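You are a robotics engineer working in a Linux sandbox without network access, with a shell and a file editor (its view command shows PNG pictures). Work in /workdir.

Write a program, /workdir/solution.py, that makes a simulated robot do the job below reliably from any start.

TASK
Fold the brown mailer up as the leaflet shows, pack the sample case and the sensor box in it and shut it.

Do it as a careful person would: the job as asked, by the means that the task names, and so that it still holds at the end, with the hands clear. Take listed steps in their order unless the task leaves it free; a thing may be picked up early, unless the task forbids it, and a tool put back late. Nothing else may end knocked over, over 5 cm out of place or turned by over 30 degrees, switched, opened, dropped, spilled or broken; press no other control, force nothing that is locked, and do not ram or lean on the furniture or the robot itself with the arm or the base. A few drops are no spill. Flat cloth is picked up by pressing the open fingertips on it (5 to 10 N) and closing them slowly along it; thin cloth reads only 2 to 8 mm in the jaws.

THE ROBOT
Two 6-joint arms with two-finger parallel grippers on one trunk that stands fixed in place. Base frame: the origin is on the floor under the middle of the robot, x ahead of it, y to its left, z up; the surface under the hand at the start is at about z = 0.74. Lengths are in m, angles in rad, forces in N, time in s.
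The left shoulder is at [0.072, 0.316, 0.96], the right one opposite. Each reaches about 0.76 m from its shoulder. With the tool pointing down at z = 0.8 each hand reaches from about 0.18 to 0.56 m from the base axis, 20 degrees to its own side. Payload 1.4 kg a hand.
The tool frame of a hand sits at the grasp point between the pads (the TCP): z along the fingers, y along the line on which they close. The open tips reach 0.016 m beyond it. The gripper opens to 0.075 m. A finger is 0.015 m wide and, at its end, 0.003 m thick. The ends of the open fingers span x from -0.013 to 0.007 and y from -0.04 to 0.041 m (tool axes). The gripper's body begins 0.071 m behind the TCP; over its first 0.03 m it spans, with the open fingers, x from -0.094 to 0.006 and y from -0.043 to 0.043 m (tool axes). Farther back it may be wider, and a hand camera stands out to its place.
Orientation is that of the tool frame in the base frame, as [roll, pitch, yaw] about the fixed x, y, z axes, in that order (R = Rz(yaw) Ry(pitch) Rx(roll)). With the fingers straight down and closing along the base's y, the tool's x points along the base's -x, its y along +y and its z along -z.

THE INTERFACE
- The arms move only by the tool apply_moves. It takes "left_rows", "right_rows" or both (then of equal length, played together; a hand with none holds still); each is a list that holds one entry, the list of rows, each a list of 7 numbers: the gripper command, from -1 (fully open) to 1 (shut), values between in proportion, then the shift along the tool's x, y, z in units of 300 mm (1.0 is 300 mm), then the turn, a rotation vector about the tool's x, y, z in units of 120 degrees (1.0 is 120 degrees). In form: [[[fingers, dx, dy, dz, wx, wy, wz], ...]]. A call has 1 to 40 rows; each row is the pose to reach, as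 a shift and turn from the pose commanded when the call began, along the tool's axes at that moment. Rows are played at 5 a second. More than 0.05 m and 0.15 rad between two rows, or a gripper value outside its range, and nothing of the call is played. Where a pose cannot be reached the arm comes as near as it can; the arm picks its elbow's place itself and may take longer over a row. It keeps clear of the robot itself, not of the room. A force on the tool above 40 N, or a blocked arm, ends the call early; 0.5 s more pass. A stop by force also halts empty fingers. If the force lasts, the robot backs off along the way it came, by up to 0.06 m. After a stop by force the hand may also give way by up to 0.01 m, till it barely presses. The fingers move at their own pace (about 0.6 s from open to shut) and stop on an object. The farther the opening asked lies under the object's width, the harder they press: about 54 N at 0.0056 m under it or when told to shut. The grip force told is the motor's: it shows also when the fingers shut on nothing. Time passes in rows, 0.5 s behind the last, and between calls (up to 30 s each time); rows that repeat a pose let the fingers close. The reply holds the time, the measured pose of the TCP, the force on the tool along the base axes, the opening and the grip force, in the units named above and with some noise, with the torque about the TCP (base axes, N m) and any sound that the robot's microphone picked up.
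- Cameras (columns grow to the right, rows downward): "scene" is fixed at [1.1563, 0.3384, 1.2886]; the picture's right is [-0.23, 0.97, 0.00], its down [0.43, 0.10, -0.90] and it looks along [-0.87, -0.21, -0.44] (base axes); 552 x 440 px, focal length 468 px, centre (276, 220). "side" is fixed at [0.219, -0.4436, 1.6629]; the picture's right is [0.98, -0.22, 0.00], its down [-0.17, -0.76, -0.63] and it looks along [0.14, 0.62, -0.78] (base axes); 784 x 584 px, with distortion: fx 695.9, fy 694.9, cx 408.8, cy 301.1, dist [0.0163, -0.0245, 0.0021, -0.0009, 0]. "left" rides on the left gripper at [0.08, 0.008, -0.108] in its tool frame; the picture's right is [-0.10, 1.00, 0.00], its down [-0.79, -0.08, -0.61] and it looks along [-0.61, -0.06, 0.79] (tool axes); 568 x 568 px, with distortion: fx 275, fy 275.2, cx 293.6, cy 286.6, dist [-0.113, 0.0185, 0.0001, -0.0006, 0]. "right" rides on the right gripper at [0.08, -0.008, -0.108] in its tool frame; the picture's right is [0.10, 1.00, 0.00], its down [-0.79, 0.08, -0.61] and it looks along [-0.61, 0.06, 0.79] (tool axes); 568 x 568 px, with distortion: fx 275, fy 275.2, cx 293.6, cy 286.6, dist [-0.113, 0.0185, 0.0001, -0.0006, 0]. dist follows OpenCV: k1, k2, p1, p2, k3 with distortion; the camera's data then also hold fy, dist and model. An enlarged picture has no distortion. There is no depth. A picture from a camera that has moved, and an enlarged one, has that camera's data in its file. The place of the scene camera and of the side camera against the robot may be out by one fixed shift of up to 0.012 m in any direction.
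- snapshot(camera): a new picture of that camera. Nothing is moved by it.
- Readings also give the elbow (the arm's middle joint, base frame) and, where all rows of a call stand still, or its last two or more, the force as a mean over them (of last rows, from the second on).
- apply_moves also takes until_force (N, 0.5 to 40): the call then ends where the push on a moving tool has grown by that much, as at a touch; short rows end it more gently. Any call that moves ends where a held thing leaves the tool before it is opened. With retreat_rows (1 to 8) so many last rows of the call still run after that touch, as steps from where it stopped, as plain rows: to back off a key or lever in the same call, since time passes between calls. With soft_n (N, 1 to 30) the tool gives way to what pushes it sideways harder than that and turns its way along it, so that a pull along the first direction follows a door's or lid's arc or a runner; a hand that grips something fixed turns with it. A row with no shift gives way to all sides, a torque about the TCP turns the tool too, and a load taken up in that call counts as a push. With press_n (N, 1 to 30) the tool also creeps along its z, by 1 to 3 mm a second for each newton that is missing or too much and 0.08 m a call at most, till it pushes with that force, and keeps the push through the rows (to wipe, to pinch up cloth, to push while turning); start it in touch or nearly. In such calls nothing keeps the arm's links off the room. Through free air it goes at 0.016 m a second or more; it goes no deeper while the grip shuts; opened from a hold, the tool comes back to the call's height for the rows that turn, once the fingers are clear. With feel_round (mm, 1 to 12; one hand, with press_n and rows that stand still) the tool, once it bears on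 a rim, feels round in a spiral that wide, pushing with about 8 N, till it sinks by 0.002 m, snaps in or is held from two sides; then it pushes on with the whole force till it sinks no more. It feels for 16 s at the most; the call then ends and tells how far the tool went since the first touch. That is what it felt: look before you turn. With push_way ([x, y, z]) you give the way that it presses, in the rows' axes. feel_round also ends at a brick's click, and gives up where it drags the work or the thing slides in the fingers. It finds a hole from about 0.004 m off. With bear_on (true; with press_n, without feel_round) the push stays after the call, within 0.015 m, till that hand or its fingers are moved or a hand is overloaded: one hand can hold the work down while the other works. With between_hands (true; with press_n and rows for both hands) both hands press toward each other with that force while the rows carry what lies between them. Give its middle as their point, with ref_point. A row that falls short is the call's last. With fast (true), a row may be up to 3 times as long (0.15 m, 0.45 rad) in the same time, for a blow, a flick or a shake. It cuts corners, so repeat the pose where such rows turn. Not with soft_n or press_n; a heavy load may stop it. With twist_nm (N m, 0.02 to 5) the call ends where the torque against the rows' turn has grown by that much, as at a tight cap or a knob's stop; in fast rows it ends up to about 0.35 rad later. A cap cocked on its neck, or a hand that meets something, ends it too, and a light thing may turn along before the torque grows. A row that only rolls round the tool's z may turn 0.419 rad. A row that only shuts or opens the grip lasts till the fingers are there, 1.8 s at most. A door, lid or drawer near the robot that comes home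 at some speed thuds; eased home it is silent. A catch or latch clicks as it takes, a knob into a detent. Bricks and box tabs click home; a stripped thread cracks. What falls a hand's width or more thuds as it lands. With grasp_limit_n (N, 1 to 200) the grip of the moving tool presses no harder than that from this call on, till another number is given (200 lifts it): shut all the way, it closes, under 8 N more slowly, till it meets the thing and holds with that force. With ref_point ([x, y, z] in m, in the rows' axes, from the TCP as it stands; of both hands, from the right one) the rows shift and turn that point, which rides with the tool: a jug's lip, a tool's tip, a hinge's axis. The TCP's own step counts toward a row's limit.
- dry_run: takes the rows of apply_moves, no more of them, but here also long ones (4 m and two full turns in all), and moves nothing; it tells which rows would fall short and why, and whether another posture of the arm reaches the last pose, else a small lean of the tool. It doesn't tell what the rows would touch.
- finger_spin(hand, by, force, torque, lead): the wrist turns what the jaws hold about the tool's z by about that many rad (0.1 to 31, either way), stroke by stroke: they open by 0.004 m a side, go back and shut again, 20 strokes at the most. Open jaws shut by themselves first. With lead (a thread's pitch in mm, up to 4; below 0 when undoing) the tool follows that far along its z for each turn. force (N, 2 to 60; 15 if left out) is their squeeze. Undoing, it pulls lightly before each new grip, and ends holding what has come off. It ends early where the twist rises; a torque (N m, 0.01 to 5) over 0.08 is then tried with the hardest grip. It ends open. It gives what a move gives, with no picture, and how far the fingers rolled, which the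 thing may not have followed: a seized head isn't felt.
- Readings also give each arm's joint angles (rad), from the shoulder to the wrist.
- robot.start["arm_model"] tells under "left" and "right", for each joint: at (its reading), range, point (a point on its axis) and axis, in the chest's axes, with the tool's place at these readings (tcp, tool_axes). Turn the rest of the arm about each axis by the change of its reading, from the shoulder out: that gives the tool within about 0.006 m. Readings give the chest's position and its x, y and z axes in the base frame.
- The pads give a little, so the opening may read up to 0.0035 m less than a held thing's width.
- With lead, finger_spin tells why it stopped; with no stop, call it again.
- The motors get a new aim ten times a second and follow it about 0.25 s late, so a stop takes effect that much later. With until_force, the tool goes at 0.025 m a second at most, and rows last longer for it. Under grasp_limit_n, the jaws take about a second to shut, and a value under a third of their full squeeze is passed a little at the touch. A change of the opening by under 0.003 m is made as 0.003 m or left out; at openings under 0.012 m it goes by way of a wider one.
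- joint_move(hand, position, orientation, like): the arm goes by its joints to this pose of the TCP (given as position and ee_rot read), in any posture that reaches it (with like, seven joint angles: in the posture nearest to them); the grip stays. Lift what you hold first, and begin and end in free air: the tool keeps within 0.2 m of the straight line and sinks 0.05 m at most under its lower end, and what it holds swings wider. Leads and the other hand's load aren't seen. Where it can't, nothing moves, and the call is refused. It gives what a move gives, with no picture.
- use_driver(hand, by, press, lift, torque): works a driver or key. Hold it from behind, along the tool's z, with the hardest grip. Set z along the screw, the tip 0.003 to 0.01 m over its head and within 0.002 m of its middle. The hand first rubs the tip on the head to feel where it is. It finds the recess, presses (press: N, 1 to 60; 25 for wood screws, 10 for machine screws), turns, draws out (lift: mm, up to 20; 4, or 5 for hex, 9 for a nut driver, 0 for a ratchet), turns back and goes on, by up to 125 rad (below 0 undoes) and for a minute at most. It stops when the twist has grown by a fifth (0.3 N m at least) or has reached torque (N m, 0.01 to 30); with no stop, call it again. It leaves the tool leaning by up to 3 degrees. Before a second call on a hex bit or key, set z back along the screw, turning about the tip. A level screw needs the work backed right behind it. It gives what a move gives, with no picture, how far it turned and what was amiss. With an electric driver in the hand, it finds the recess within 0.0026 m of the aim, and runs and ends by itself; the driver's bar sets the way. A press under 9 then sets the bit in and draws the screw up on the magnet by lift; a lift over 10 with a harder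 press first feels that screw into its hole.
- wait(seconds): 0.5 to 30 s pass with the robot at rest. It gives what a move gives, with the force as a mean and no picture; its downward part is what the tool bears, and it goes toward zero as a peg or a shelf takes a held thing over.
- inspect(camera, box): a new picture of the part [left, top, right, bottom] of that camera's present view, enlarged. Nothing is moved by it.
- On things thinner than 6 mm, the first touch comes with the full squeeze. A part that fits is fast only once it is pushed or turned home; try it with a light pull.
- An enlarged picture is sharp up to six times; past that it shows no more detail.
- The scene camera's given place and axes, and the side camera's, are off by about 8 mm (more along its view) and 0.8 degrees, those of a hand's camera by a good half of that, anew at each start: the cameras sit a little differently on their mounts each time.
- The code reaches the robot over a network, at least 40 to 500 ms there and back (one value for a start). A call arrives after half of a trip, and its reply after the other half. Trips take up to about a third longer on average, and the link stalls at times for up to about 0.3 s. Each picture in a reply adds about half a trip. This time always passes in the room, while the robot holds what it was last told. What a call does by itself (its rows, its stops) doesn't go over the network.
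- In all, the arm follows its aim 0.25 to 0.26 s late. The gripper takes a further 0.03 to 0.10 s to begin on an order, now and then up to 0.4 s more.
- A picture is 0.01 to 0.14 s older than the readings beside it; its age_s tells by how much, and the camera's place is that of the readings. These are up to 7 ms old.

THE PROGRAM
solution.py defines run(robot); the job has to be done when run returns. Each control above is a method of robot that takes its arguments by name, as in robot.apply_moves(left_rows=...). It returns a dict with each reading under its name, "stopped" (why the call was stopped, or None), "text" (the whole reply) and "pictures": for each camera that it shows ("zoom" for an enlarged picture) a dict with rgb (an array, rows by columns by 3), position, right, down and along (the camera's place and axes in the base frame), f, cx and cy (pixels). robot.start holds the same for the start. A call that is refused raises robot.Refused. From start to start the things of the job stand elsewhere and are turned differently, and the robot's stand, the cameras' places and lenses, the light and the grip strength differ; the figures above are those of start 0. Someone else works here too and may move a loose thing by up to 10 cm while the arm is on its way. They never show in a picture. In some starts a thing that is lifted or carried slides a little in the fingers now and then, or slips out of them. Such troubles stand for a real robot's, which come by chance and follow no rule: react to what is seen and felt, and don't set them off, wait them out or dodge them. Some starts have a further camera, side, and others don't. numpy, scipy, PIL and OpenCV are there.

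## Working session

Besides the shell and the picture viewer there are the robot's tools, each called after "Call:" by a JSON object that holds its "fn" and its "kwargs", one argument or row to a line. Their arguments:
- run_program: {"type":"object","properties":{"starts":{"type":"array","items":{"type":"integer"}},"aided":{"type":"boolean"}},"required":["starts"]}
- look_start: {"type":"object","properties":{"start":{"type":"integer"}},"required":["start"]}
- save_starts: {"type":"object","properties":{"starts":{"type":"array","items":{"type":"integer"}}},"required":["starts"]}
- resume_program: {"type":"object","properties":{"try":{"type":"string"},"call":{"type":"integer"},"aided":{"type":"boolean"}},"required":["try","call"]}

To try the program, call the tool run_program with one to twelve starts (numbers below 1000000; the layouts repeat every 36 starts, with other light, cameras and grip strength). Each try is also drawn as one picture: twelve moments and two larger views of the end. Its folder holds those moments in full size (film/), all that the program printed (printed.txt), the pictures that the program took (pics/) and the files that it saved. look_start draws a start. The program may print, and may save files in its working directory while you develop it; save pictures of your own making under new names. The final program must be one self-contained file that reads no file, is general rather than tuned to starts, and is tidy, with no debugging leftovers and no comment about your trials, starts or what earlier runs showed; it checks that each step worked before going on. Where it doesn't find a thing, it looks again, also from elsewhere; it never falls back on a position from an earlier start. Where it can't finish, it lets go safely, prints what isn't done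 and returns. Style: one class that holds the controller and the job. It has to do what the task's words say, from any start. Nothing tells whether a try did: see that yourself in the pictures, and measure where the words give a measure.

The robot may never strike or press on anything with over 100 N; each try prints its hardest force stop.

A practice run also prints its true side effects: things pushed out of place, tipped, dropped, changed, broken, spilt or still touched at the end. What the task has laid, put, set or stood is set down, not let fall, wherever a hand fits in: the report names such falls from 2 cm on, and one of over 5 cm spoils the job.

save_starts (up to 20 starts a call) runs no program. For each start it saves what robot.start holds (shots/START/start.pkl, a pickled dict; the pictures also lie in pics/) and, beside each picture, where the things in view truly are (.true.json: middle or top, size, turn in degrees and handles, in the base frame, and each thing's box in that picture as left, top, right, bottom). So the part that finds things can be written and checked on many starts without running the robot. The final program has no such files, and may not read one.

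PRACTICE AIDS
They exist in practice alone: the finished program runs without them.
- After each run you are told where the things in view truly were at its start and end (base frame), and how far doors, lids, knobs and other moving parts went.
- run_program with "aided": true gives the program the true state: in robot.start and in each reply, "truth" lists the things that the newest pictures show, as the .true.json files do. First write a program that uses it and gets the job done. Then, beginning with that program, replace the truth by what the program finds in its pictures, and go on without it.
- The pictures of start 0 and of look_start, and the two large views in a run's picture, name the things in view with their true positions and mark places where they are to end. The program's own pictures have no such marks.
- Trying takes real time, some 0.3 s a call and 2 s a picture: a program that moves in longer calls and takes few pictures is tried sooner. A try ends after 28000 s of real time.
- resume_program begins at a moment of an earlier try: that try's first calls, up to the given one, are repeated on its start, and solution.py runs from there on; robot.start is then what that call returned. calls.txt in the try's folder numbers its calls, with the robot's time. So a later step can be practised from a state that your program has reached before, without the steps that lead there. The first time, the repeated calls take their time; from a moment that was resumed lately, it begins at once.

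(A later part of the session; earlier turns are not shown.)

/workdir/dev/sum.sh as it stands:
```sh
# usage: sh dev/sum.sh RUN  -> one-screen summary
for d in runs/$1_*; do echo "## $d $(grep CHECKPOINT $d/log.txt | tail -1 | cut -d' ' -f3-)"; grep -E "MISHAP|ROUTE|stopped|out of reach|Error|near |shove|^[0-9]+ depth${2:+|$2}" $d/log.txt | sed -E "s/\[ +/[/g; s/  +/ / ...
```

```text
truly, at the end (base frame, m): brown mailer middle [0.411, -0.008, 0.741], turned -89.0 degrees; sample case middle [0.379, -0.011, 0.752], turned 91.0 degrees; brown mailer inside top [0.415, -0.008, 0.743], turned -89.0 degrees; sensor box middle [0.449, -0.014, 0.753], turned -89.0 degrees; brown mailer right wall top middle [0.413, -0.113, 0.806], turned to 93.3 degrees (shut 90.0, open 0.0); brown mailer left wall top middle [0.408, 0.097, 0.806], turned to 93.6 degrees (shut 90.0, open 0.0); brown mailer right outer wall middle [0.413, -0.116, 0.774], turned to 89.6 degrees (shut 90.0, open 0.0); brown mailer right front ear middle [0.376, -0.114, 0.773], turned to 89.6 degrees (shut 90.0, open 0.0); brown mailer right lid wing middle [0.413, -0.105, 0.78], turned to 89.1 degrees (shut 90.0, open 0.0); brown mailer right inner wall middle [0.413, -0.109, 0.774], turned to 86.1 degrees (shut 90.0, open 0.0); brown mailer left outer wall middle [0.408, 0.101, 0.774], turned to 89.6 degrees (shut 90.0, open 0.0); brown mailer right back ear middle [0.449, -0.112, 0.772], turned to 89.6 degrees (shut 90.0, open 0.0); brown mailer left front ear middle [0.371, 0.096, 0.773], turned to 89.6 degrees (shut 90.0, open 0.0); brown mailer left lid wing middle [0.408, 0.09, 0.78], turned to 89.1 degrees (shut 90.0, open 0.0); brown mailer left inner wall middle [0.408, 0.094, 0.774], turned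 to 85.7 degrees (shut 90.0, open 0.0); brown mailer left back ear middle [0.444, 0.098, 0.772], turned to 89.6 degrees (shut 90.0, open 0.0)
truly, parts that move: brown mailer right inner wall turns from 90 (shut) to 0 (open) degrees: 0 at the start, 0 to 109.9 on the way, 86.1 at the end; brown mailer right wall top turns from 90 (shut) to 0 (open) degrees: 0 at the start, 0 to 95.4 on the way, 93.3 at the end; brown mailer right outer wall turns from 90 (shut) to 0 (open) degrees: 0 at the start, 0 to 103.5 on the way, 89.6 at the end; brown mailer right front ear turns from 90 (shut) to 0 (open) degrees: -0 at the start, -0 to 132 on the way, 89.6 at the end; brown mailer right back ear turns from 90 (shut) to 0 (open) degrees: 0 at the start, 0 to 130.1 on the way, 89.6 at the end; brown mailer front wall turns from 90 (shut) to 0 (open) degrees: 0 at the start, 0 to 92 on the way, 89.2 at the end; brown mailer right lid wing turns from 90 (shut) to 0 (open) degrees: 0 at the start, 0 to 92.9 on the way, 89.1 at the end; brown mailer back wall turns from 90 (shut) to 0 (open) degrees: -0 at the start, -0 to 92 on the way, 91.2 at the end
The mailer is folded, packed and shut.

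start 75: the program ran to its end; ended at 601 s after 233 calls; force stops 0; side effects: none; picture: runs/113_start75/film.png
truly, at the start (base frame, m): brown mailer middle [0.397, 0.145, 0.741], turned 21.0 degrees; sample case middle [0.482, 0.516, 0.749], turned 35.0 degrees; brown mailer inside top [0.396, 0.148, 0.743], turned 21.0 degrees; sensor box middle [0.437, -0.248, 0.75], turned -94.0 degrees; brown mailer tuck flap middle [0.292, 0.415, 0.741], turned to -0.0 degrees (shut 90.0, open 0.0); brown mailer lid middle [0.326, 0.328, 0.741], turned to 0.0 degrees (shut 90.0, open 0.0); brown mailer left lid wing middle [0.212, 0.285, 0.741], turned to 0.0 degrees (shut 90.0, open 0.0); brown mailer right lid wing middle [0.438, 0.373, 0.741], turned to 0.0 degrees (shut 90.0, open 0.0); brown mailer back wall middle [0.361, 0.237, 0.741], turned to -0.0 degrees (shut 90.0, open 0.0); brown mailer left back ear middle [0.236, 0.187, 0.741], turned to 0.0 degrees (shut 90.0, open 0.0); brown mailer left front ear middle [0.307, 0.004, 0.741], turned to -0.0 degrees (shut 90.0, open 0.0)
truly, at the end (base frame, m): brown mailer middle [0.395, 0.019, 0.761], turned -92.0 degrees; sample case middle [0.368, 0.56, 0.749], turned 0.0 degrees; brown mailer inside top [0.4, 0.019, 0.761], turned -92.0 degrees; sensor box middle [0.44, -0.392, 0.75], turned -89.0 degrees; brown mailer left inner wall middle [0.423, 0.192, 0.838], turned to 10.7 degrees (shut 90.0, open 0.0); brown mailer right inner wall middle [0.412, -0.16, 0.832], turned to 16.4 degrees (shut 90.0, open 0.0); brown mailer left wall top middle [0.414, 0.174, 0.809], turned to 3.5 degrees (shut 90.0, open 0.0); brown mailer right wall top middle [0.404, -0.142, 0.803], turned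 to 5.3 degrees (shut 90.0, open 0.0); brown mailer left front ear middle [0.313, 0.139, 0.816], turned to 65.9 degrees (shut 90.0, open 0.0); brown mailer left outer wall middle [0.406, 0.15, 0.784], turned to 46.8 degrees (shut 90.0, open 0.0); brown mailer right front ear middle [0.306, -0.102, 0.812], turned to 52.0 degrees (shut 90.0, open 0.0); brown mailer right outer wall middle [0.398, -0.114, 0.781], turned to 39.4 degrees (shut 90.0, open 0.0); brown mailer left back ear middle [0.49, 0.135, 0.771], turned to 64.5 degrees (shut 90.0, open 0.0); brown mailer right back ear middle [0.484, -0.1, 0.772], turned to 66.2 degrees (shut 90.0, open 0.0); brown mailer front wall middle [0.301, 0.022, 0.79], turned to 0.0 degrees (shut 90.0, open 0.0); brown mailer left lid wing middle [0.593, 0.136, 0.754], turned to 0.0 degrees (shut 90.0, open 0.0)
truly, parts that move: brown mailer tuck flap turns from 90 (shut) to 0 (open) degrees: -0 at the start, -0 to -0 on the way, 0 at the end; brown mailer lid turns from 90 (shut) to 0 (open) degrees: 0 at the start, -0.4 to 0.1 on the way, -0.3 at the end; brown mailer left lid wing turns from 90 (shut) to 0 (open) degrees: 0 at the start, 0 to 0 on the way, 0 at the end; brown mailer right lid wing turns from 90 (shut) to 0 (open) degrees: 0 at the start, 0 to 0.4 on the way, 0.4 at the end; brown mailer back wall turns from 90 (shut) to 0 (open) degrees: -0 at the start, -0 to 62.6 on the way, 22.5 at the end; brown mailer left back ear turns from 90 (shut) to 0 (open) degrees: 0 at the start, 0 to 127.7 on the way, 64.5 at the end; brown mailer left front ear turns from 90 (shut) to 0 (open) degrees: -0 at the start, -0 to 131.4 on the way, 65.9 at the end; brown mailer front wall turns from 90 (shut) to 0 (open) degrees: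 0 at the start, -1 to 0 on the way, 0 at the end
Trying again to fold the mailer up: the fingers missed the card.
Stopped: cannot find the mailer. Still to do: fold the mailer up, pack the things, shut the lid.

start 104: the program ran to its end; ended at 547 s after 211 calls; force stops 0; side effects: none; picture: runs/113_start104/film.png
truly, at the start (base frame, m): brown mailer middle [0.498, -0.007, 0.741], turned 46.0 degrees; sample case middle [0.541, 0.42, 0.749], turned -74.0 degrees; brown mailer inside top [0.495, -0.004, 0.743], turned 46.0 degrees; sensor box middle [0.429, -0.358, 0.75], turned -149.0 degrees; brown mailer left inner wall middle [0.35, -0.16, 0.741], turned to 0.0 degrees (shut 90.0, open 0.0); brown mailer left wall top middle [0.375, -0.134, 0.741], turned to 0.0 degrees (shut 90.0, open 0.0); brown mailer left outer wall middle [0.4, -0.108, 0.741], turned to 0.0 degrees (shut 90.0, open 0.0); brown mailer left back ear middle [0.334, -0.036, 0.741], turned to 0.0 degrees (shut 90.0, open 0.0); brown mailer left front ear middle [0.474, -0.172, 0.741], turned to -0.0 degrees (shut 90.0, open 0.0); brown mailer left lid wing middle [0.271, 0.043, 0.741], turned to 0.0 degrees (shut 90.0, open 0.0); brown mailer back wall middle [0.426, 0.062, 0.741], turned to -0.0 degrees (shut 90.0, open 0.0); brown mailer tuck flap middle [0.289, 0.195, 0.741], turned to -0.0 degrees (shut 90.0, open 0.0); brown mailer front wall middle [0.569, -0.075, 0.741], turned to 0.0 degrees (shut 90.0, open 0.0); brown mailer lid middle [0.356, 0.13, 0.741], turned to 0.0 degrees (shut 90.0, open 0.0); brown mailer right lid wing middle [0.439, 0.218, 0.741], turned to 0.0 degrees (shut 90.0, open 0.0)
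truly, at the end (base frame, m): brown mailer middle [0.398, 0.017, 0.766], turned -90.0 degrees; sample case middle [0.541, 0.42, 0.749], turned -74.0 degrees; brown mailer inside top [0.402, 0.017, 0.766], turned -90.0 degrees; sensor box middle [0.429, -0.358, 0.75], turned -149.0 degrees; brown mailer left inner wall middle [0.427, 0.189, 0.841], turned to 10.9 degrees (shut 90.0, open 0.0); brown mailer right inner wall middle [0.425, -0.161, 0.836], turned to 11.8 degrees (shut 90.0, open 0.0); brown mailer left wall top middle [0.416, 0.172, 0.812], turned to 3.7 degrees (shut 90.0, open 0.0); brown mailer left front ear middle [0.316, 0.134, 0.826], turned to 65.4 degrees (shut 90.0, open 0.0); brown mailer right wall top middle [0.414, -0.142, 0.809], turned to 4.7 degrees (shut 90.0, open 0.0); brown mailer left outer wall middle [0.406, 0.148, 0.788], turned to 47.0 degrees (shut 90.0, open 0.0); brown mailer right front ear middle [0.315, -0.106, 0.823], turned to 52.4 degrees (shut 90.0, open 0.0); brown mailer right outer wall middle [0.406, -0.115, 0.786], turned to 42.2 degrees (shut 90.0, open 0.0); brown mailer left back ear middle [0.491, 0.134, 0.769], turned to 65.6 degrees (shut 90.0, open 0.0); brown mailer right back ear middle [0.491, -0.101, 0.769], turned to 64.5 degrees (shut 90.0, open 0.0); brown mailer front wall middle [0.306, 0.017, 0.801], turned to 0.0 degrees (shut 90.0, open 0.0); brown mailer left lid wing middle [0.591, 0.139, 0.742], turned to 0.0 degrees (shut 90.0, open 0.0)
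truly, parts that move: brown mailer left inner wall turns from 90 (shut) to 0 (open) degrees: 0 at the start, 0 to 27.5 on the way, 10.9 at the end; brown mailer left wall top turns from 90 (shut) to 0 (open) degrees: 0 at the start, 0 to 16.6 on the way, 3.7 at the end; brown mailer left outer wall turns from 90 (shut) to 0 (open) degrees: 0 at the start, 0 to 104 on the way, 47 at the end; brown mailer left back ear turns from 90 (shut) to 0 (open) degrees: 0 at the start, 0 to 129 on the way, 65.6 at the end; brown mailer left front ear turns from 90 (shut) to 0 (open) degrees: -0 at the start, -0 to 129.9 on the way, 65.4 at the end; brown mailer left lid wing turns from 90 (shut) to 0 (open) degrees: 0 at the start, 0 to 0 on the way, 0 at the end; brown mailer back wall turns from 90 (shut) to 0 (open) degrees: -0 at the start, -0 to 63.4 on the way, 21.7 at the end; brown mailer tuck flap turns from 90 (shut) to 0 (open) degrees: -0 at the start, -0 to -0 on the way, 0 at the end
Trying again to fold the mailer up: the fingers missed the card.
Stopped: cannot find the mailer. Still to do: fold the mailer up, pack the things, shut the lid.

start 45: the program ran to its end; ended at 520 s after 225 calls; force stops 0; side effects: none; picture: runs/113_start45/film.png
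truly, at the start (base frame, m): brown mailer middle [0.429, 0.132, 0.741], turned -94.0 degrees; sample case middle [0.541, 0.487, 0.749], turned -173.0 degrees; brown mailer inside top [0.433, 0.132, 0.743], turned -94.0 degrees; sensor box middle [0.63, -0.148, 0.75], turned -137.0 degrees; brown mailer left inner wall middle [0.444, 0.344, 0.741], turned to 0.0 degrees (shut 90.0, open 0.0); brown mailer left front ear middle [0.341, 0.274, 0.741], turned to -0.0 degrees (shut 90.0, open 0.0); brown mailer left wall top middle [0.442, 0.309, 0.741], turned to 0.0 degrees (shut 90.0, open 0.0); brown mailer right inner wall middle [0.414, -0.079, 0.741], turned to 0.0 degrees (shut 90.0, open 0.0); brown mailer left outer wall middle [0.439, 0.273, 0.741], turned to 0.0 degrees (shut 90.0, open 0.0); brown mailer right wall top middle [0.417, -0.044, 0.741], turned to 0.0 degrees (shut 90.0, open 0.0)
truly, at the end (base frame, m): brown mailer middle [0.396, 0.003, 0.766], turned -91.0 degrees; sample case middle [0.435, 0.469, 0.749], turned -180.0 degrees; brown mailer inside top [0.4, 0.002, 0.766], turned -91.0 degrees; sensor box middle [0.461, -0.36, 0.75], turned 180.0 degrees; brown mailer right inner wall middle [0.421, -0.177, 0.836], turned to 11.5 degrees (shut 90.0, open 0.0); brown mailer left inner wall middle [0.428, 0.174, 0.842], turned to 12.0 degrees (shut 90.0, open 0.0); brown mailer left wall top middle [0.416, 0.157, 0.813], turned to 4.2 degrees (shut 90.0, open 0.0); brown mailer right wall top middle [0.411, -0.157, 0.809], turned to 4.1 degrees (shut 90.0, open 0.0); brown mailer left front ear middle [0.316, 0.12, 0.828], turned to 66.6 degrees (shut 90.0, open 0.0); brown mailer right front ear middle [0.312, -0.121, 0.824], turned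 to 49.5 degrees (shut 90.0, open 0.0); brown mailer left outer wall middle [0.406, 0.133, 0.788], turned to 46.8 degrees (shut 90.0, open 0.0); brown mailer right outer wall middle [0.402, -0.13, 0.786], turned to 41.8 degrees (shut 90.0, open 0.0); brown mailer right back ear middle [0.487, -0.115, 0.769], turned to 67.0 degrees (shut 90.0, open 0.0); brown mailer left back ear middle [0.49, 0.119, 0.769], turned to 64.9 degrees (shut 90.0, open 0.0); brown mailer front wall middle [0.304, 0.004, 0.803], turned to 0.0 degrees (shut 90.0, open 0.0); brown mailer right lid wing middle [0.587, -0.121, 0.742], turned to 0.0 degrees (shut 90.0, open 0.0)
truly, parts that move: brown mailer left inner wall turns from 90 (shut) to 0 (open) degrees: 0 at the start, 0 to 30 on the way, 12 at the end; brown mailer left front ear turns from 90 (shut) to 0 (open) degrees: -0 at the start, -0 to 133.1 on the way, 66.6 at the end; brown mailer left wall top turns from 90 (shut) to 0 (open) degrees: 0 at the start, 0 to 17.1 on the way, 4.2 at the end; brown mailer right inner wall turns from 90 (shut) to 0 (open) degrees: 0 at the start, 0 to 28.7 on the way, 11.5 at the end; brown mailer left outer wall turns from 90 (shut) to 0 (open) degrees: 0 at the start, 0 to 101.9 on the way, 46.8 at the end; brown mailer right wall top turns from 90 (shut) to 0 (open) degrees: 0 at the start, 0 to 17.1 on the way, 4.1 at the end; brown mailer right outer wall turns from 90 (shut) to 0 (open) degrees: 0 at the start, 0 to 102.3 on the way, 41.8 at the end; brown mailer right front ear turns from 90 (shut) to 0 (open) degrees: -0 at the start, -0 to 130.8 on the way, 49.5 at the end
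Trying again to fold the mailer up: the mailer is not where it was.
Stopped: cannot find the mailer. Still to do: fold the mailer up, pack the things, shut the lid.

start 66: the program ran to its end; ended at 680 s after 269 calls; force stops 0; side effects: none; picture: runs/113_start66/film.png
truly, at the start (base frame, m): brown mailer middle [0.4, 0.117, 0.741], turned -84.0 degrees; sample case middle [0.614, 0.409, 0.749], turned 15.0 degrees; brown mailer inside top [0.404, 0.117, 0.743], turned -84.0 degrees; sensor box middle [0.606, -0.156, 0.75], turned -111.0 degrees; brown mailer left inner wall middle [0.377, 0.328, 0.741], turned to 0.0 degrees (shut 90.0, open 0.0); brown mailer left wall top middle [0.381, 0.293, 0.741], turned to 0.0 degrees (shut 90.0, open 0.0); brown mailer left front ear middle [0.288, 0.24, 0.741], turned to -0.0 degrees (shut 90.0, open 0.0); brown mailer left outer wall middle [0.385, 0.257, 0.741], turned to 0.0 degrees (shut 90.0, open 0.0); brown mailer right inner wall middle [0.423, -0.094, 0.741], turned to 0.0 degrees (shut 90.0, open 0.0); brown mailer right wall top middle [0.419, -0.059, 0.741], turned to 0.0 degrees (shut 90.0, open 0.0); brown mailer left back ear middle [0.483, 0.262, 0.741], turned to 0.0 degrees (shut 90.0, open 0.0); brown mailer right front ear middle [0.318, -0.028, 0.741], turned to -0.0 degrees (shut 90.0, open 0.0)
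truly, at the end (base frame, m): brown mailer middle [0.406, 0.019, 0.766], turned -92.0 degrees; sample case middle [0.526, 0.429, 0.749], turned 8.0 degrees; brown mailer inside top [0.411, 0.019, 0.766], turned -92.0 degrees; sensor box middle [0.46, -0.394, 0.75], turned -120.0 degrees; brown mailer left inner wall middle [0.443, 0.19, 0.841], turned to 10.2 degrees (shut 90.0, open 0.0); brown mailer right inner wall middle [0.426, -0.163, 0.834], turned to 11.9 degrees (shut 90.0, open 0.0); brown mailer left wall top middle [0.431, 0.174, 0.812], turned to 5.1 degrees (shut 90.0, open 0.0); brown mailer left front ear middle [0.33, 0.14, 0.827], turned to 65.4 degrees (shut 90.0, open 0.0); brown mailer right wall top middle [0.416, -0.142, 0.807], turned to 4.1 degrees (shut 90.0, open 0.0); brown mailer left outer wall middle [0.42, 0.149, 0.788], turned to 46.2 degrees (shut 90.0, open 0.0); brown mailer right front ear middle [0.319, -0.101, 0.823], turned to 51.0 degrees (shut 90.0, open 0.0); brown mailer right outer wall middle [0.409, -0.115, 0.785], turned to 40.0 degrees (shut 90.0, open 0.0); brown mailer left back ear middle [0.504, 0.133, 0.769], turned to 64.9 degrees (shut 90.0, open 0.0); brown mailer right back ear middle [0.494, -0.103, 0.769], turned to 63.7 degrees (shut 90.0, open 0.0); brown mailer front wall middle [0.314, 0.023, 0.802], turned to 0.0 degrees (shut 90.0, open 0.0); brown mailer left lid wing middle [0.604, 0.132, 0.742], turned to -0.0 degrees (shut 90.0, open 0.0)
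truly, parts that move: brown mailer left inner wall turns from 90 (shut) to 0 (open) degrees: 0 at the start, 0 to 26.7 on the way, 10.2 at the end; brown mailer left wall top turns from 90 (shut) to 0 (open) degrees: 0 at the start, 0 to 18.2 on the way, 5.1 at the end; brown mailer left front ear turns from 90 (shut) to 0 (open) degrees: -0 at the start, -0 to 130.7 on the way, 65.4 at the end; brown mailer left outer wall turns from 90 (shut) to 0 (open) degrees: 0 at the start, 0 to 101.9 on the way, 46.2 at the end; brown mailer right inner wall turns from 90 (shut) to 0 (open) degrees: 0 at the start, 0 to 29.9 on the way, 11.9 at the end; brown mailer right wall top turns from 90 (shut) to 0 (open) degrees: 0 at the start, 0 to 17.2 on the way, 4.1 at the end; brown mailer left back ear turns from 90 (shut) to 0 (open) degrees: 0 at the start, 0 to 129.1 on the way, 64.9 at the end; brown mailer right front ear turns from 90 (shut) to 0 (open) degrees: -0 at the start, -0 to 130 on the way, 51 at the end
Trying again to clear the things out of the way: the sample case slipped out.
Trying again to fold the mailer up: the fingers missed the card.
Stopped: cannot find the mailer. Still to do: fold the mailer up, pack the things, shut the lid.

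start 59: the program ran to its end; ended at 713 s after 234 calls; force stops 0; side effects: none; picture: runs/113_start59/film.png
truly, at the start (base frame, m): brown mailer middle [0.358, 0.316, 0.741], turned 154.0 degrees; sample case middle [0.289, 0.573, 0.749], turned -20.0 degrees; brown mailer inside top [0.357, 0.312, 0.743], turned 154.0 degrees; sensor box middle [0.484, -0.257, 0.75], turned 41.0 degrees; brown mailer right front ear middle [0.279, 0.462, 0.741], turned to -0.0 degrees (shut 90.0, open 0.0); brown mailer right outer wall middle [0.231, 0.377, 0.741], turned to -0.0 degrees (shut 90.0, open 0.0); brown mailer right wall top middle [0.199, 0.392, 0.741], turned to -0.0 degrees (shut 90.0, open 0.0); brown mailer right inner wall middle [0.167, 0.408, 0.741], turned to -0.0 degrees (shut 90.0, open 0.0); brown mailer front wall middle [0.401, 0.405, 0.741], turned to 0.0 degrees (shut 90.0, open 0.0); brown mailer right back ear middle [0.194, 0.286, 0.741], turned to 0.0 degrees (shut 90.0, open 0.0); brown mailer back wall middle [0.315, 0.226, 0.741], turned to -0.0 degrees (shut 90.0, open 0.0); brown mailer left front ear middle [0.522, 0.346, 0.741], turned to -0.0 degrees (shut 90.0, open 0.0); brown mailer right lid wing middle [0.163, 0.19, 0.741], turned to 0.0 degrees (shut 90.0, open 0.0); brown mailer left outer wall middle [0.485, 0.255, 0.741], turned to 0.0 degrees (shut 90.0, open 0.0); brown mailer lid middle [0.273, 0.139, 0.741], turned to -0.0 degrees (shut 90.0, open 0.0); brown mailer left back ear middle [0.438, 0.169, 0.741], turned to 0.0 degrees (shut 90.0, open 0.0)
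truly, at the end (base frame, m): brown mailer middle [0.346, 0.294, 0.742], turned 155.0 degrees; sample case middle [0.289, 0.573, 0.749], turned -20.0 degrees; brown mailer inside top [0.344, 0.29, 0.743], turned 155.0 degrees; sensor box middle [0.457, -0.362, 0.75], turned -1.0 degrees; brown mailer front wall middle [0.388, 0.383, 0.742], turned to 0.0 degrees (shut 90.0, open 0.0); brown mailer left outer wall middle [0.474, 0.235, 0.742], turned to 0.0 degrees (shut 90.0, open 0.0); brown mailer back wall middle [0.304, 0.204, 0.742], turned to -0.0 degrees (shut 90.0, open 0.0); brown mailer left front ear middle [0.51, 0.326, 0.742], turned to 0.0 degrees (shut 90.0, open 0.0); brown mailer left wall top middle [0.507, 0.219, 0.742], turned to 0.0 degrees (shut 90.0, open 0.0); brown mailer left back ear middle [0.427, 0.148, 0.742], turned to 0.0 degrees (shut 90.0, open 0.0); brown mailer right outer wall middle [0.218, 0.353, 0.742], turned to 0.0 degrees (shut 90.0, open 0.0); brown mailer left inner wall middle [0.539, 0.205, 0.742], turned to 0.0 degrees (shut 90.0, open 0.0); brown mailer right front ear middle [0.265, 0.439, 0.742], turned to 0.0 degrees (shut 90.0, open 0.0); brown mailer right back ear middle [0.183, 0.262, 0.742], turned to 0.0 degrees (shut 90.0, open 0.0); brown mailer right wall top middle [0.186, 0.368, 0.742], turned to 0.0 degrees (shut 90.0, open 0.0); brown mailer lid middle [0.264, 0.115, 0.741], turned to 0.0 degrees (shut 90.0, open 0.0)
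truly, parts that move: brown mailer right front ear turns from 90 (shut) to 0 (open) degrees: -0 at the start, -0 to -0 on the way, 0 at the end; brown mailer right outer wall turns from 90 (shut) to 0 (open) degrees: -0 at the start, -0 to -0 on the way, 0 at the end; brown mailer right wall top turns from 90 (shut) to 0 (open) degrees: -0 at the start, -0 to -0 on the way, 0 at the end; brown mailer right inner wall turns from 90 (shut) to 0 (open) degrees: -0 at the start, -0 to -0 on the way, -0 at the end; brown mailer front wall turns from 90 (shut) to 0 (open) degrees: 0 at the start, 0 to 0 on the way, 0 at the end; brown mailer right back ear turns from 90 (shut) to 0 (open) degrees: 0 at the start, 0 to 0 on the way, 0 at the end; brown mailer back wall turns from 90 (shut) to 0 (open) degrees: -0 at the start, -0 to -0 on the way, -0 at the end; brown mailer left front ear turns from 90 (shut) to 0 (open) degrees: -0 at the start, -0 to -0 on the way, 0 at the end
Trying again to clear the things out of the way: cannot grasp the sample case.
Trying again to crease the blank: a hand met something: stopped in row 7 (right hand): the arm was blocked; the commanded pose is now the measured one.
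Trying again to crease the blank: a hand met something: stopped in row 7 (right hand): the arm was blocked; the commanded pose is now the measured one.
Trying again to crease the blank: a hand met something: stopped in row 7 (right hand): the arm was blocked; the commanded pose is now the measured one.
Trying again to crease the blank: a hand met something: stopped in row 7 (right hand): the arm was blocked; the commanded pose is now the measured one.
Trying again to crease the blank: a hand met something: stopped in row 7 (right hand): the arm was blocked (hand on something outside); the commanded pose is now the measured one.
Stopped: a hand met something: stopped in row 7 (right hand): the arm was blocked (hand on something outside); the commanded pose is now the measured one. Still to do: crease the blank, fold the mailer up, pack the things, shut the lid.

start 70: the program ran to its end; ended at 639 s after 237 calls; force stops 0; side effects: none; picture: runs/113_start70/film.png
truly, at the start (base frame, m): brown mailer middle [0.372, 0.141, 0.741], turned -177.0 degrees; sample case middle [0.402, 0.397, 0.749], turned -155.0 degrees; brown mailer inside top [0.372, 0.137, 0.743], turned -177.0 degrees; sensor box middle [0.594, -0.283, 0.75], turned 33.0 degrees; brown mailer tuck flap middle [0.388, -0.149, 0.741], turned to -0.0 degrees (shut 90.0, open 0.0); brown mailer right front ear middle [0.231, 0.231, 0.741], turned to -0.0 degrees (shut 90.0, open 0.0); brown mailer front wall middle [0.366, 0.24, 0.741], turned to 0.0 degrees (shut 90.0, open 0.0); brown mailer lid middle [0.383, -0.055, 0.741], turned to 0.0 degrees (shut 90.0, open 0.0); brown mailer right lid wing middle [0.262, -0.063, 0.741], turned to 0.0 degrees (shut 90.0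, open 0.0)
truly, at the end (base frame, m): brown mailer middle [0.396, 0.015, 0.761], turned -92.0 degrees; sample case middle [0.402, 0.397, 0.749], turned -155.0 degrees; brown mailer inside top [0.4, 0.015, 0.762], turned -92.0 degrees; sensor box middle [0.463, -0.375, 0.75], turned 30.0 degrees; brown mailer left inner wall middle [0.425, 0.185, 0.838], turned to 20.4 degrees (shut 90.0, open 0.0); brown mailer right inner wall middle [0.414, -0.163, 0.833], turned to 12.6 degrees (shut 90.0, open 0.0); brown mailer left wall top middle [0.415, 0.172, 0.807], turned to 5.2 degrees (shut 90.0, open 0.0); brown mailer right wall top middle [0.406, -0.144, 0.805], turned to 4.9 degrees (shut 90.0, open 0.0); brown mailer left front ear middle [0.314, 0.134, 0.817], turned to 66.6 degrees (shut 90.0, open 0.0); brown mailer left outer wall middle [0.406, 0.147, 0.783], turned to 44.2 degrees (shut 90.0, open 0.0); brown mailer right front ear middle [0.307, -0.105, 0.813], turned to 52.8 degrees (shut 90.0, open 0.0); brown mailer right outer wall middle [0.399, -0.117, 0.782], turned to 41.5 degrees (shut 90.0, open 0.0); brown mailer left back ear middle [0.491, 0.131, 0.771], turned to 65.0 degrees (shut 90.0, open 0.0); brown mailer right back ear middle [0.485, -0.103, 0.772], turned to 67.1 degrees (shut 90.0, open 0.0); brown mailer front wall middle [0.302, 0.018, 0.791], turned to 0.0 degrees (shut 90.0, open 0.0); brown mailer left lid wing middle [0.594, 0.132, 0.753], turned to 0.4 degrees (shut 90.0, open 0.0)
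truly, parts that move: brown mailer tuck flap turns from 90 (shut) to 0 (open) degrees: -0 at the start, -0 to -0 on the way, 0 at the end; brown mailer right front ear turns from 90 (shut) to 0 (open) degrees: -0 at the start, -0 to 132.3 on the way, 52.8 at the end; brown mailer front wall turns from 90 (shut) to 0 (open) degrees: 0 at the start, 0 to 0.2 on the way, 0 at the end; brown mailer lid turns from 90 (shut) to 0 (open) degrees: 0 at the start, -0.5 to 0 on the way, -0.3 at the end; brown mailer right lid wing turns from 90 (shut) to 0 (open) degrees: 0 at the start, 0 to 0 on the way, 0 at the end; brown mailer left lid wing turns from 90 (shut) to 0 (open) degrees: 0 at the start, 0 to 0.4 on the way, 0.4 at the end; brown mailer back wall turns from 90 (shut) to 0 (open) degrees: -0 at the start, -0.1 to 62.8 on the way, 22.7 at the end; brown mailer right back ear turns from 90 (shut) to 0 (open) degrees: 0 at the start, 0 to 131.4 on the way, 67.1 at the end
Trying again to fold the mailer up: the fingers missed the card.
Stopped: cannot find the mailer. Still to do: fold the mailer up, pack the things, shut the lid.
```

```bash
cd /workdir; H=6 W=150 sh dev/sum.sh 113 | grep -v depth
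```

```text
## runs/113_start104 work t 546.5 real 835 cpu 135
169 MISHAP the fingers missed the card [fold_tray, crease_wall, crank, take, check_pinch]
209 MISHAP cannot find the mailer [attempt, find_mailer]
## runs/113_start37 work t 920.2 real 1238 cpu 58
## runs/113_start44 work t 309.6 real 520 cpu 155
40 > stopped in row 20 (left hand): the arm was blocked (hand on something outside); the commanded pose is now the measured one
40 MISHAP a hand met something: stopped in row 20 (left hand): the arm was blocked (hand on something outside); the commanded pose is now the measured
60 MISHAP the sample case is out of reach [clear_away, pick, rake]
80 MISHAP the sample case is out of reach [clear_away, pick, rake]
100 MISHAP the sample case is out of reach [clear_away, pick, rake]
## runs/113_start45 work t 520.3 real 779 cpu 131
185 MISHAP the mailer is not where it was [fold_tray, crease_wall, sight]
223 MISHAP cannot find the mailer [attempt, find_mailer]
## runs/113_start49 work t 925.4 real 1209 cpu 45
348 sensor box near [515.2 -408.8 124.6] 0.79
## runs/113_start53 work t 972.5 real 1441 cpu 342
37 sensor box near [592. -23.7 -104.7] 0.3
58 sensor box near [527.8 -201.4 -74.6] 0.23
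59 > stopped in row 1 (right hand): the force on the tool passed its limit at 40 N (the readings are from after the stop); the commanded pose is now t
59 MISHAP a hand met something: stopped in row 1 (right hand): the force on the tool passed its limit at 40 N (the readings are from after the stop); 
82 sensor box near [664.6 -324.6 -214.3] 0.22
## runs/113_start58 work t 602.5 real 927 cpu 155
192 MISHAP the fingers missed the card [fold_tray, crease_wall, crank, take, check_pinch]
232 MISHAP cannot find the mailer [attempt, find_mailer]
## runs/113_start59 work t 712.8 real 1180 cpu 340
38 sample case near [342.1 543.7 149.2] 0.77
41 sample case near [345.2 553.9 168.1] 0.78
44 sample case near [337.8 546. 146.5] 0.77
47 sample case near [341.1 554.4 167.1] 0.78
50 sample case near [335.3 545.6 145.2] 0.77
## runs/113_start61 work t 677.4 real 1180 cpu 235
197 MISHAP the fingers missed the card [fold_tray, crease_wall, crank, take, check_pinch]
224 MISHAP the fingers missed the card [fold_tray, crease_wall, crank, take, check_pinch]
264 MISHAP cannot find the mailer [attempt, find_mailer]
## runs/113_start66 work t 680.1 real 1147 cpu 250
40 > stopped in row 11 (left hand): the held thing left the tool; the commanded pose is now the measured one
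62 MISHAP the sample case slipped out [clear_away, park, carry]
227 MISHAP the fingers missed the card [fold_tray, crease_wall, crank, take, check_pinch]
267 MISHAP cannot find the mailer [attempt, find_mailer]
## runs/113_start70 work t 639.1 real 1095 cpu 191
38 sensor box near [586. -278.8 33.3] 1.02
49 shove [369.2 140.3 -177.1]
54 shoved l err [4.2 -11.5 1.2] gap 0.0 box[370. 59. -160.]
195 MISHAP the fingers missed the card [fold_tray, crease_wall, crank, take, check_pinch]
235 MISHAP cannot find the mailer [attempt, find_mailer]
## runs/113_start75 work t 600.8 real 1102 cpu 188
191 MISHAP the fingers missed the card [fold_tray, crease_wall, crank, take, check_pinch]
231 MISHAP cannot find the mailer [attempt, find_mailer]
```

```bash
cd /workdir; ls; wc -l src/*.py; cat src/e_walls.py
```

```text
__pycache__
dev
old
pics
runs
shots
solution.py
src
start0
tmp
   336 src/a_base.py
   265 src/b_see.py
   445 src/c_ctl.py
   291 src/d_job.py
   276 src/e_fold.py
   224 src/e_walls.py
   138 src/f_pack.py
   172 src/g_shut.py
     3 src/z_end.py
  2150 total

    # ------------------------------------------------------------ the walls

    def crank(self, wall, goal, x=None):
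        """With the right hand on its ear, turn the front or back wall up to an angle, bringing the mailer to x.

        The mailer is moved late, when the lid has risen clear of what stands behind it.
        """
        def way(pinch):
            return [pinch(*angles) for angles in np.linspace(start, (ear_to, goal), 9)[1:]]

        def poses():
            return self.toward(x, 8, 3) if x else [self.box] * 8

        ear, (ear_from, ear_to, *spot) = (wall + ' ear', RIGHT), (80, 85, 38, 35) if goal < 70 else (75, 91, 30, 43)
        start = np.clip(self.value(ear) + 14, 60, ear_from), self.value(wall)
        pinch = self.choose((self.by_ear(ear, lean_by, 1, *spot) for lean_by in range(-40, 60, 3)), lambda pinch: {
            RIGHT: [pinch(*start, 56, 30), pinch(*start), *self.along(way(pinch), poses())[3::4]]}, np.inf)
        if pinch is None:
            raise RuntimeError(f'the {wall} wall is out of reach')
        self.take(RIGHT, pinch, *start, back=30)
        self.haul({RIGHT: way(pinch)}, poses(), push={RIGHT: -5 * Z}, late=True, step=8)
        self.rep(RIGHT,'top')
        self.expect({wall: goal}, 4)
        return pinch

    def crease_wall(self, wall, goal, x):
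        """Bend the front or back wall up so that it stays raised, and leave the mailer at x."""
        rest = 0.55 * goal - 5
        if self.value(wall) > 0.6 * rest and abs(self.value('mailer')[0] - x) < 12:
            return
        self.retire(LEFT)
        pinch = self.crank(wall, goal, x)
        self.go(RIGHT, pinch(85, 0.85 * goal), pinch(85, 0.7 * goal), step=10, hold=0)
        self.release(RIGHT, pinch(85, rest + 2), back=30)
        self.expect({wall: rest}, 4)
        self.retire(RIGHT)
        self.sight(RIGHT, {}, {wall: 0})
        if self.value(wall) < 0.6 * rest:
            raise RuntimeError(f'the {wall} wall does not stay up')

    def raise_front(self):
        """Get a finger under the front wall, sweep it up, pinch it, and so bring the mailer to its place."""
        def arc(angle, radius, tilt, z):
            (cos, sin), (ahead, out) = polar(angle), polar(tilt)
            R = frame((-0.27, out, -ahead), X)
            return self.at((72, -66.5 - radius * cos, radius * sin + z), R, OPEN, TIP - np.sign(R[1, 1]) * OPEN / 2 * Y)

        def pinch(angle, gap=0):
            waypoint = self.pinching('front', {'front': angle}, (72, -106.5), (-0.27, 1), (1, 0), gap)
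            return self.shifted(waypoint, folded('front', {'front': angle})[:3, 2] * max(gap / 2 - 1.5, 0))

        def entry():
            if self.value('front') > 35:
                return arc(35, 80, 10, 50), arc(35, 78, 25, 15), arc(30, 70, 25, 2), arc(28, 55, 25, 2), arc(25, 45, 25, 2)
            return arc(0, 72, 10, 70), arc(0, 72, 25, 25), arc(0, 70, 25, 6), arc(0, 55, 25, 6), arc(10, 50, 25, 4)

        hold = self.holder(LEFT, [entry()[2], arc(65, 42, 25, 2), pinch(93)], aside=0)
        if hold is None:
            raise RuntimeError('the front wall is out of reach')
        self.approach({LEFT: self.shifted(hold, 25 * Z), RIGHT: entry()[0]})
        self.bear_down(LEFT, hold, 25)
        self.doubt('mailer', NUDGED / 2)
        self.sight(RIGHT)
        self.go(RIGHT, *entry()[1:3], step=12, hold=0)
        self.go(RIGHT, *entry()[3:], step=6, hold=0)
        self.go(RIGHT, arc(25, 42, 25, 2), arc(35, 42, 25, 2), step=6, push=(0, 3, 3), hold=0)
        self.peek(RIGHT,'swept')
        self.go(RIGHT, *[arc(angle, 42, 25, 2) for angle in (45, 55, 65)], step=6, push=(0, 5, 2.5))
        self.peek(RIGHT,'swept')
        self.go(RIGHT, *[pinch(65, gap) for gap in (60, 45, 30, 15, 0)], step=4, hold=3)
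        self.peek(RIGHT,'pinch')
        self.check_pinch(RIGHT)
        self.go(RIGHT, *map(pinch, (75, 85, 93)), step=6, push=(0, 2, -6))
        self.peek(RIGHT,'up')
        self.trim[RIGHT] = self.lag(RIGHT) * Z
        self.go(RIGHT, pinch(93), push=-3 * Z)
        self.ease_off(LEFT, 90)
        self.expect({'front': 91}, 3)
        self.expect({('front ear', s): 84 for s in SIDES})
        self.haul({RIGHT: [pinch(93)] * 2}, self.toward(self.tray_x, 2), step=8)
        self.peek(RIGHT,'hauled')
        self.settle(RIGHT, (1, 1, 0))
        self.go(RIGHT, pinch(96), push=-10 * Z, hold=3)
        self.peek(RIGHT,'hauled')

    def straddle(self, s, height=0, roll=0, gap=68):
        """The waypoint at which the slanted edges of the open fingers lie across the top of a side of the mailer."""
        R = about(X, roll) @ lean(-s * X, 30 * s)
        return self.at((107 * s, -gap / 2 - 2, 60 + height), R, gap, np.array([-28, -np.sign(R[1, 1]) * (gap / 2 + 2), -11]))

    def stand_walls(self):
        """Stand the front and back walls up; the left hand keeps them so by bearing on their ears.

        It then spreads its fingers a little, so that the walls don't lean into the way of the side wall.
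        """
        self.raise_front()
        self.travel(LEFT, self.straddle(LEFT, 70, 14))
        self.sight(LEFT)
        self.go(LEFT, self.straddle(LEFT, 20, 14))
        self.settle(LEFT, (1, 1, 0))
        self.go(LEFT, self.straddle(LEFT, 0, 14), step=4, hold=0)
        self.press(LEFT, -12 * Z)
        self.rep(LEFT,'press')
        self.grip(RIGHT, 50, push=NO_PUSH)
        self.go(RIGHT, self.by(RIGHT, (25, 0, 70)))
        self.doubt('front', 4)
        self.crank('back', 91)
        self.go(LEFT, self.straddle(LEFT), turn=2.3, push=-24 * Z, hold=3)
        self.rep(LEFT,'both')
        self.grip(RIGHT, 24, hold=4, push=NO_PUSH)
        self.go(RIGHT, self.by(RIGHT, (0, -5, 50)), self.at((125, -10, 150), lean(TOWARD_ROBOT, 10, -20), 24), step=15)
        self.grip(LEFT, OPEN)
        self.expect({'front': 89, 'back': 90}, 2)
        self.expect({ear: 84 for ear in EARS})
        for panel in TOP:
            self.doubt(panel, 3)
        self.sight(RIGHT)
        if min(self.value('front'), self.value('back')) < 83:
            raise RuntimeError('the walls do not stand')

    def astride(self, s, x, z, tilt, gap):
        """The waypoint that has the inner fingertip at x, z over a side of the mailer, the wrist tilted outward."""
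        R = frame((-s * polar(tilt)[1], 0.34, -polar(tilt)[0]), TOWARD_ROBOT)
        return self.at((s * x, -12, z), R, gap, TIP - np.sign(s * R[0, 1]) * gap / 2 * Y)

    def roll_side(self, s):
        """Turn a side wall up and roll its inner half over the ears; a slanted finger presses the ridge down."""
        def finger(*where):
            return self.astride(s, *where)

        def on_wall(outer, fold, tilt, gap, off=1):
            x, _, z = carried(folded(('inner', s), side_wall(s, outer, fold)), (198 * s, 0, -off))
            return finger(s * x, z, tilt, gap)

        self.travel(s, finger(215, 170, 20, 45))
        self.doubt('mailer', NUDGED / 2)
        self.sight(s)
        if self.value(('ridge', s)) + self.value(('inner', s)) < 50:
            self.go(s, finger(225, 90, 42, 45), step=30, hold=0)
            self.go(s, on_wall(self.value(('outer', s)), 7, 42, 45, 8), step=15, hold=0)
            self.go(s, on_wall(65, 10, 42, 45), on_wall(80, 14, 45, 48), on_wall(91, 20, 48, 50), step=8)
            self.rep(s,'upright')
            self.go(s, *[on_wall(91, fold, 55, 52) for fold in (28, 36, 45)], step=6, push=(-3 * s, 0, -4))
        else:
            self.go(s, finger(125, 140, 42, OPEN), finger(118, 85, 42, OPEN), hold=0)
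            self.go(s, finger(95, 86, 42, OPEN), finger(56, 102, 42, OPEN), step=8)
            self.peek(s,'upright')
            self.go(s, finger(80, 70, 55, 56), step=6, push=(-3 * s, 0, -2))
        self.peek(s,'level')
        self.go(s, finger(86, 60, 58, 52), step=4, push=(-3 * s, 0, -5), hold=0)
        self.press(s, (-4 * s, 0, -14))
        self.peek(s,'ridge')
        self.go(s, finger(86, 57, 30, 44), finger(86, 48, 5, 36), step=5, push=(-s, 0, -5), hold=0)
        self.peek(s,'past')
        self.go(s, finger(84, 26, 0, 39), step=4, push=-4 * Z)
        self.rep(s,'deep')

    def push_tabs(self, s):
        """Squeeze a rolled side wall together, and bear down with a grip so light that the pads drag its tabs home."""
        self.go(s, self.astride(s, 89, 26, 0, 31), self.astride(s, 93, 26, 0, 23), self.astride(s, 105, 26, 0, 0),
                step=30, hold=5, push=NO_PUSH)
        for _ in range(4):
            self.grip(s, 0, hold=5, grasp_limit_n=16)
            self.note('grip',self.read_gap(s),self.reply[NAME[s]+'_finger_force'])
            if self.read_gap(s) < 9.8 and self.reply[NAME[s] + '_finger_force'] < 25:
                break
            self.grip(s, self.read_gap(s) + 5, hold=2, grasp_limit_n=200)
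            self.grip(s, 0, hold=5)
        self.heard, height = '', self.fingertip(s)[2]
        for force, squeeze in ((24, 16), (34, 16), (34, 10)):
            if 'click' not in self.heard and self.fingertip(s)[2] > height - 12:
                self.go(s, self.by(s), push=(4 * s, force / 4, -force), hold=5, grasp_limit_n=squeeze)
                self.peek(s,force); self.note(self.reply[NAME[s]+'_force'],self.reply[NAME[s]+'_finger_force'],self.fingertip(s)[2])
        self.go(s, self.astride(s, 105, self.fingertip(s)[2], 0, 0), push=NO_PUSH, hold=2)
        self.grip(s, 30, grasp_limit_n=200)
        self.go(s, self.astride(s, 90, 95, 0, 30), hold=0)

    def seat(self, s):
        """Bear down on a rolled side wall, which presses its tabs home and holds the mailer."""
        self.travel(s, self.straddle(s, 40, gap=64), self.straddle(s, 22, gap=64))
        self.go(s, self.straddle(s, 8, gap=64), step=5, hold=0)
        self.press(s, -26 * Z, hold=4)
        self.peek(s,'seat'); self.note(self.reply[NAME[s]+'_force'])

    def unseat(self, s):
        self.press(s, NO_PUSH)
        self.go(s, self.by(s, (0, -10, 50)), self.by(s, (40 * s, -20, 100)))

    def latch(self, s):
        """Roll a side wall in and lock it, while the other hand holds the mailer."""
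        for _ in range(3):
            self.roll_side(s)
            self.push_tabs(s)
            self.expect(side_wall(s, 90, 90), 3)
            self.expect({(ear, s): 90 for ear in ('front ear', 'back ear')}, 1)
            for panel in TOP:
                self.doubt(panel, 2)
            self.seat(s)
            self.unseat(s)
            self.sight(s, {}, side_wall(s, 48, 54))
            if self.value(('outer', s)) > 80:
                held = {name: angle for name, angle in TRAY.items() if name[-1] != -s}
                self.locked.update(held)
                return self.expect(held, 0.5)
        raise RuntimeError(f'the {NAME[s]} side wall does not stay locked')

    def fold_tray(self):
        """Stand the front and back walls up, and lock the side walls over their ears."""
        if not self.locked:
            if self.value('front') < 35:
                if not self.lies_at(self.wall_x, 10):
                    self.place_blank()
                self.crease_wall('back', 63, self.wall_x)
                self.crease_wall('front', 42, self.wall_x)
            elif not self.lies_at(self.tray_x + 5, 2.5):
                self.crease_wall('back', 88, self.tray_x + 5)
            self.stand_walls()
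            self.latch(RIGHT)
        self.seat(RIGHT)
        if self.push[LEFT].any():
            self.unseat(LEFT)
        self.latch(LEFT)
        self.unseat(RIGHT)
```

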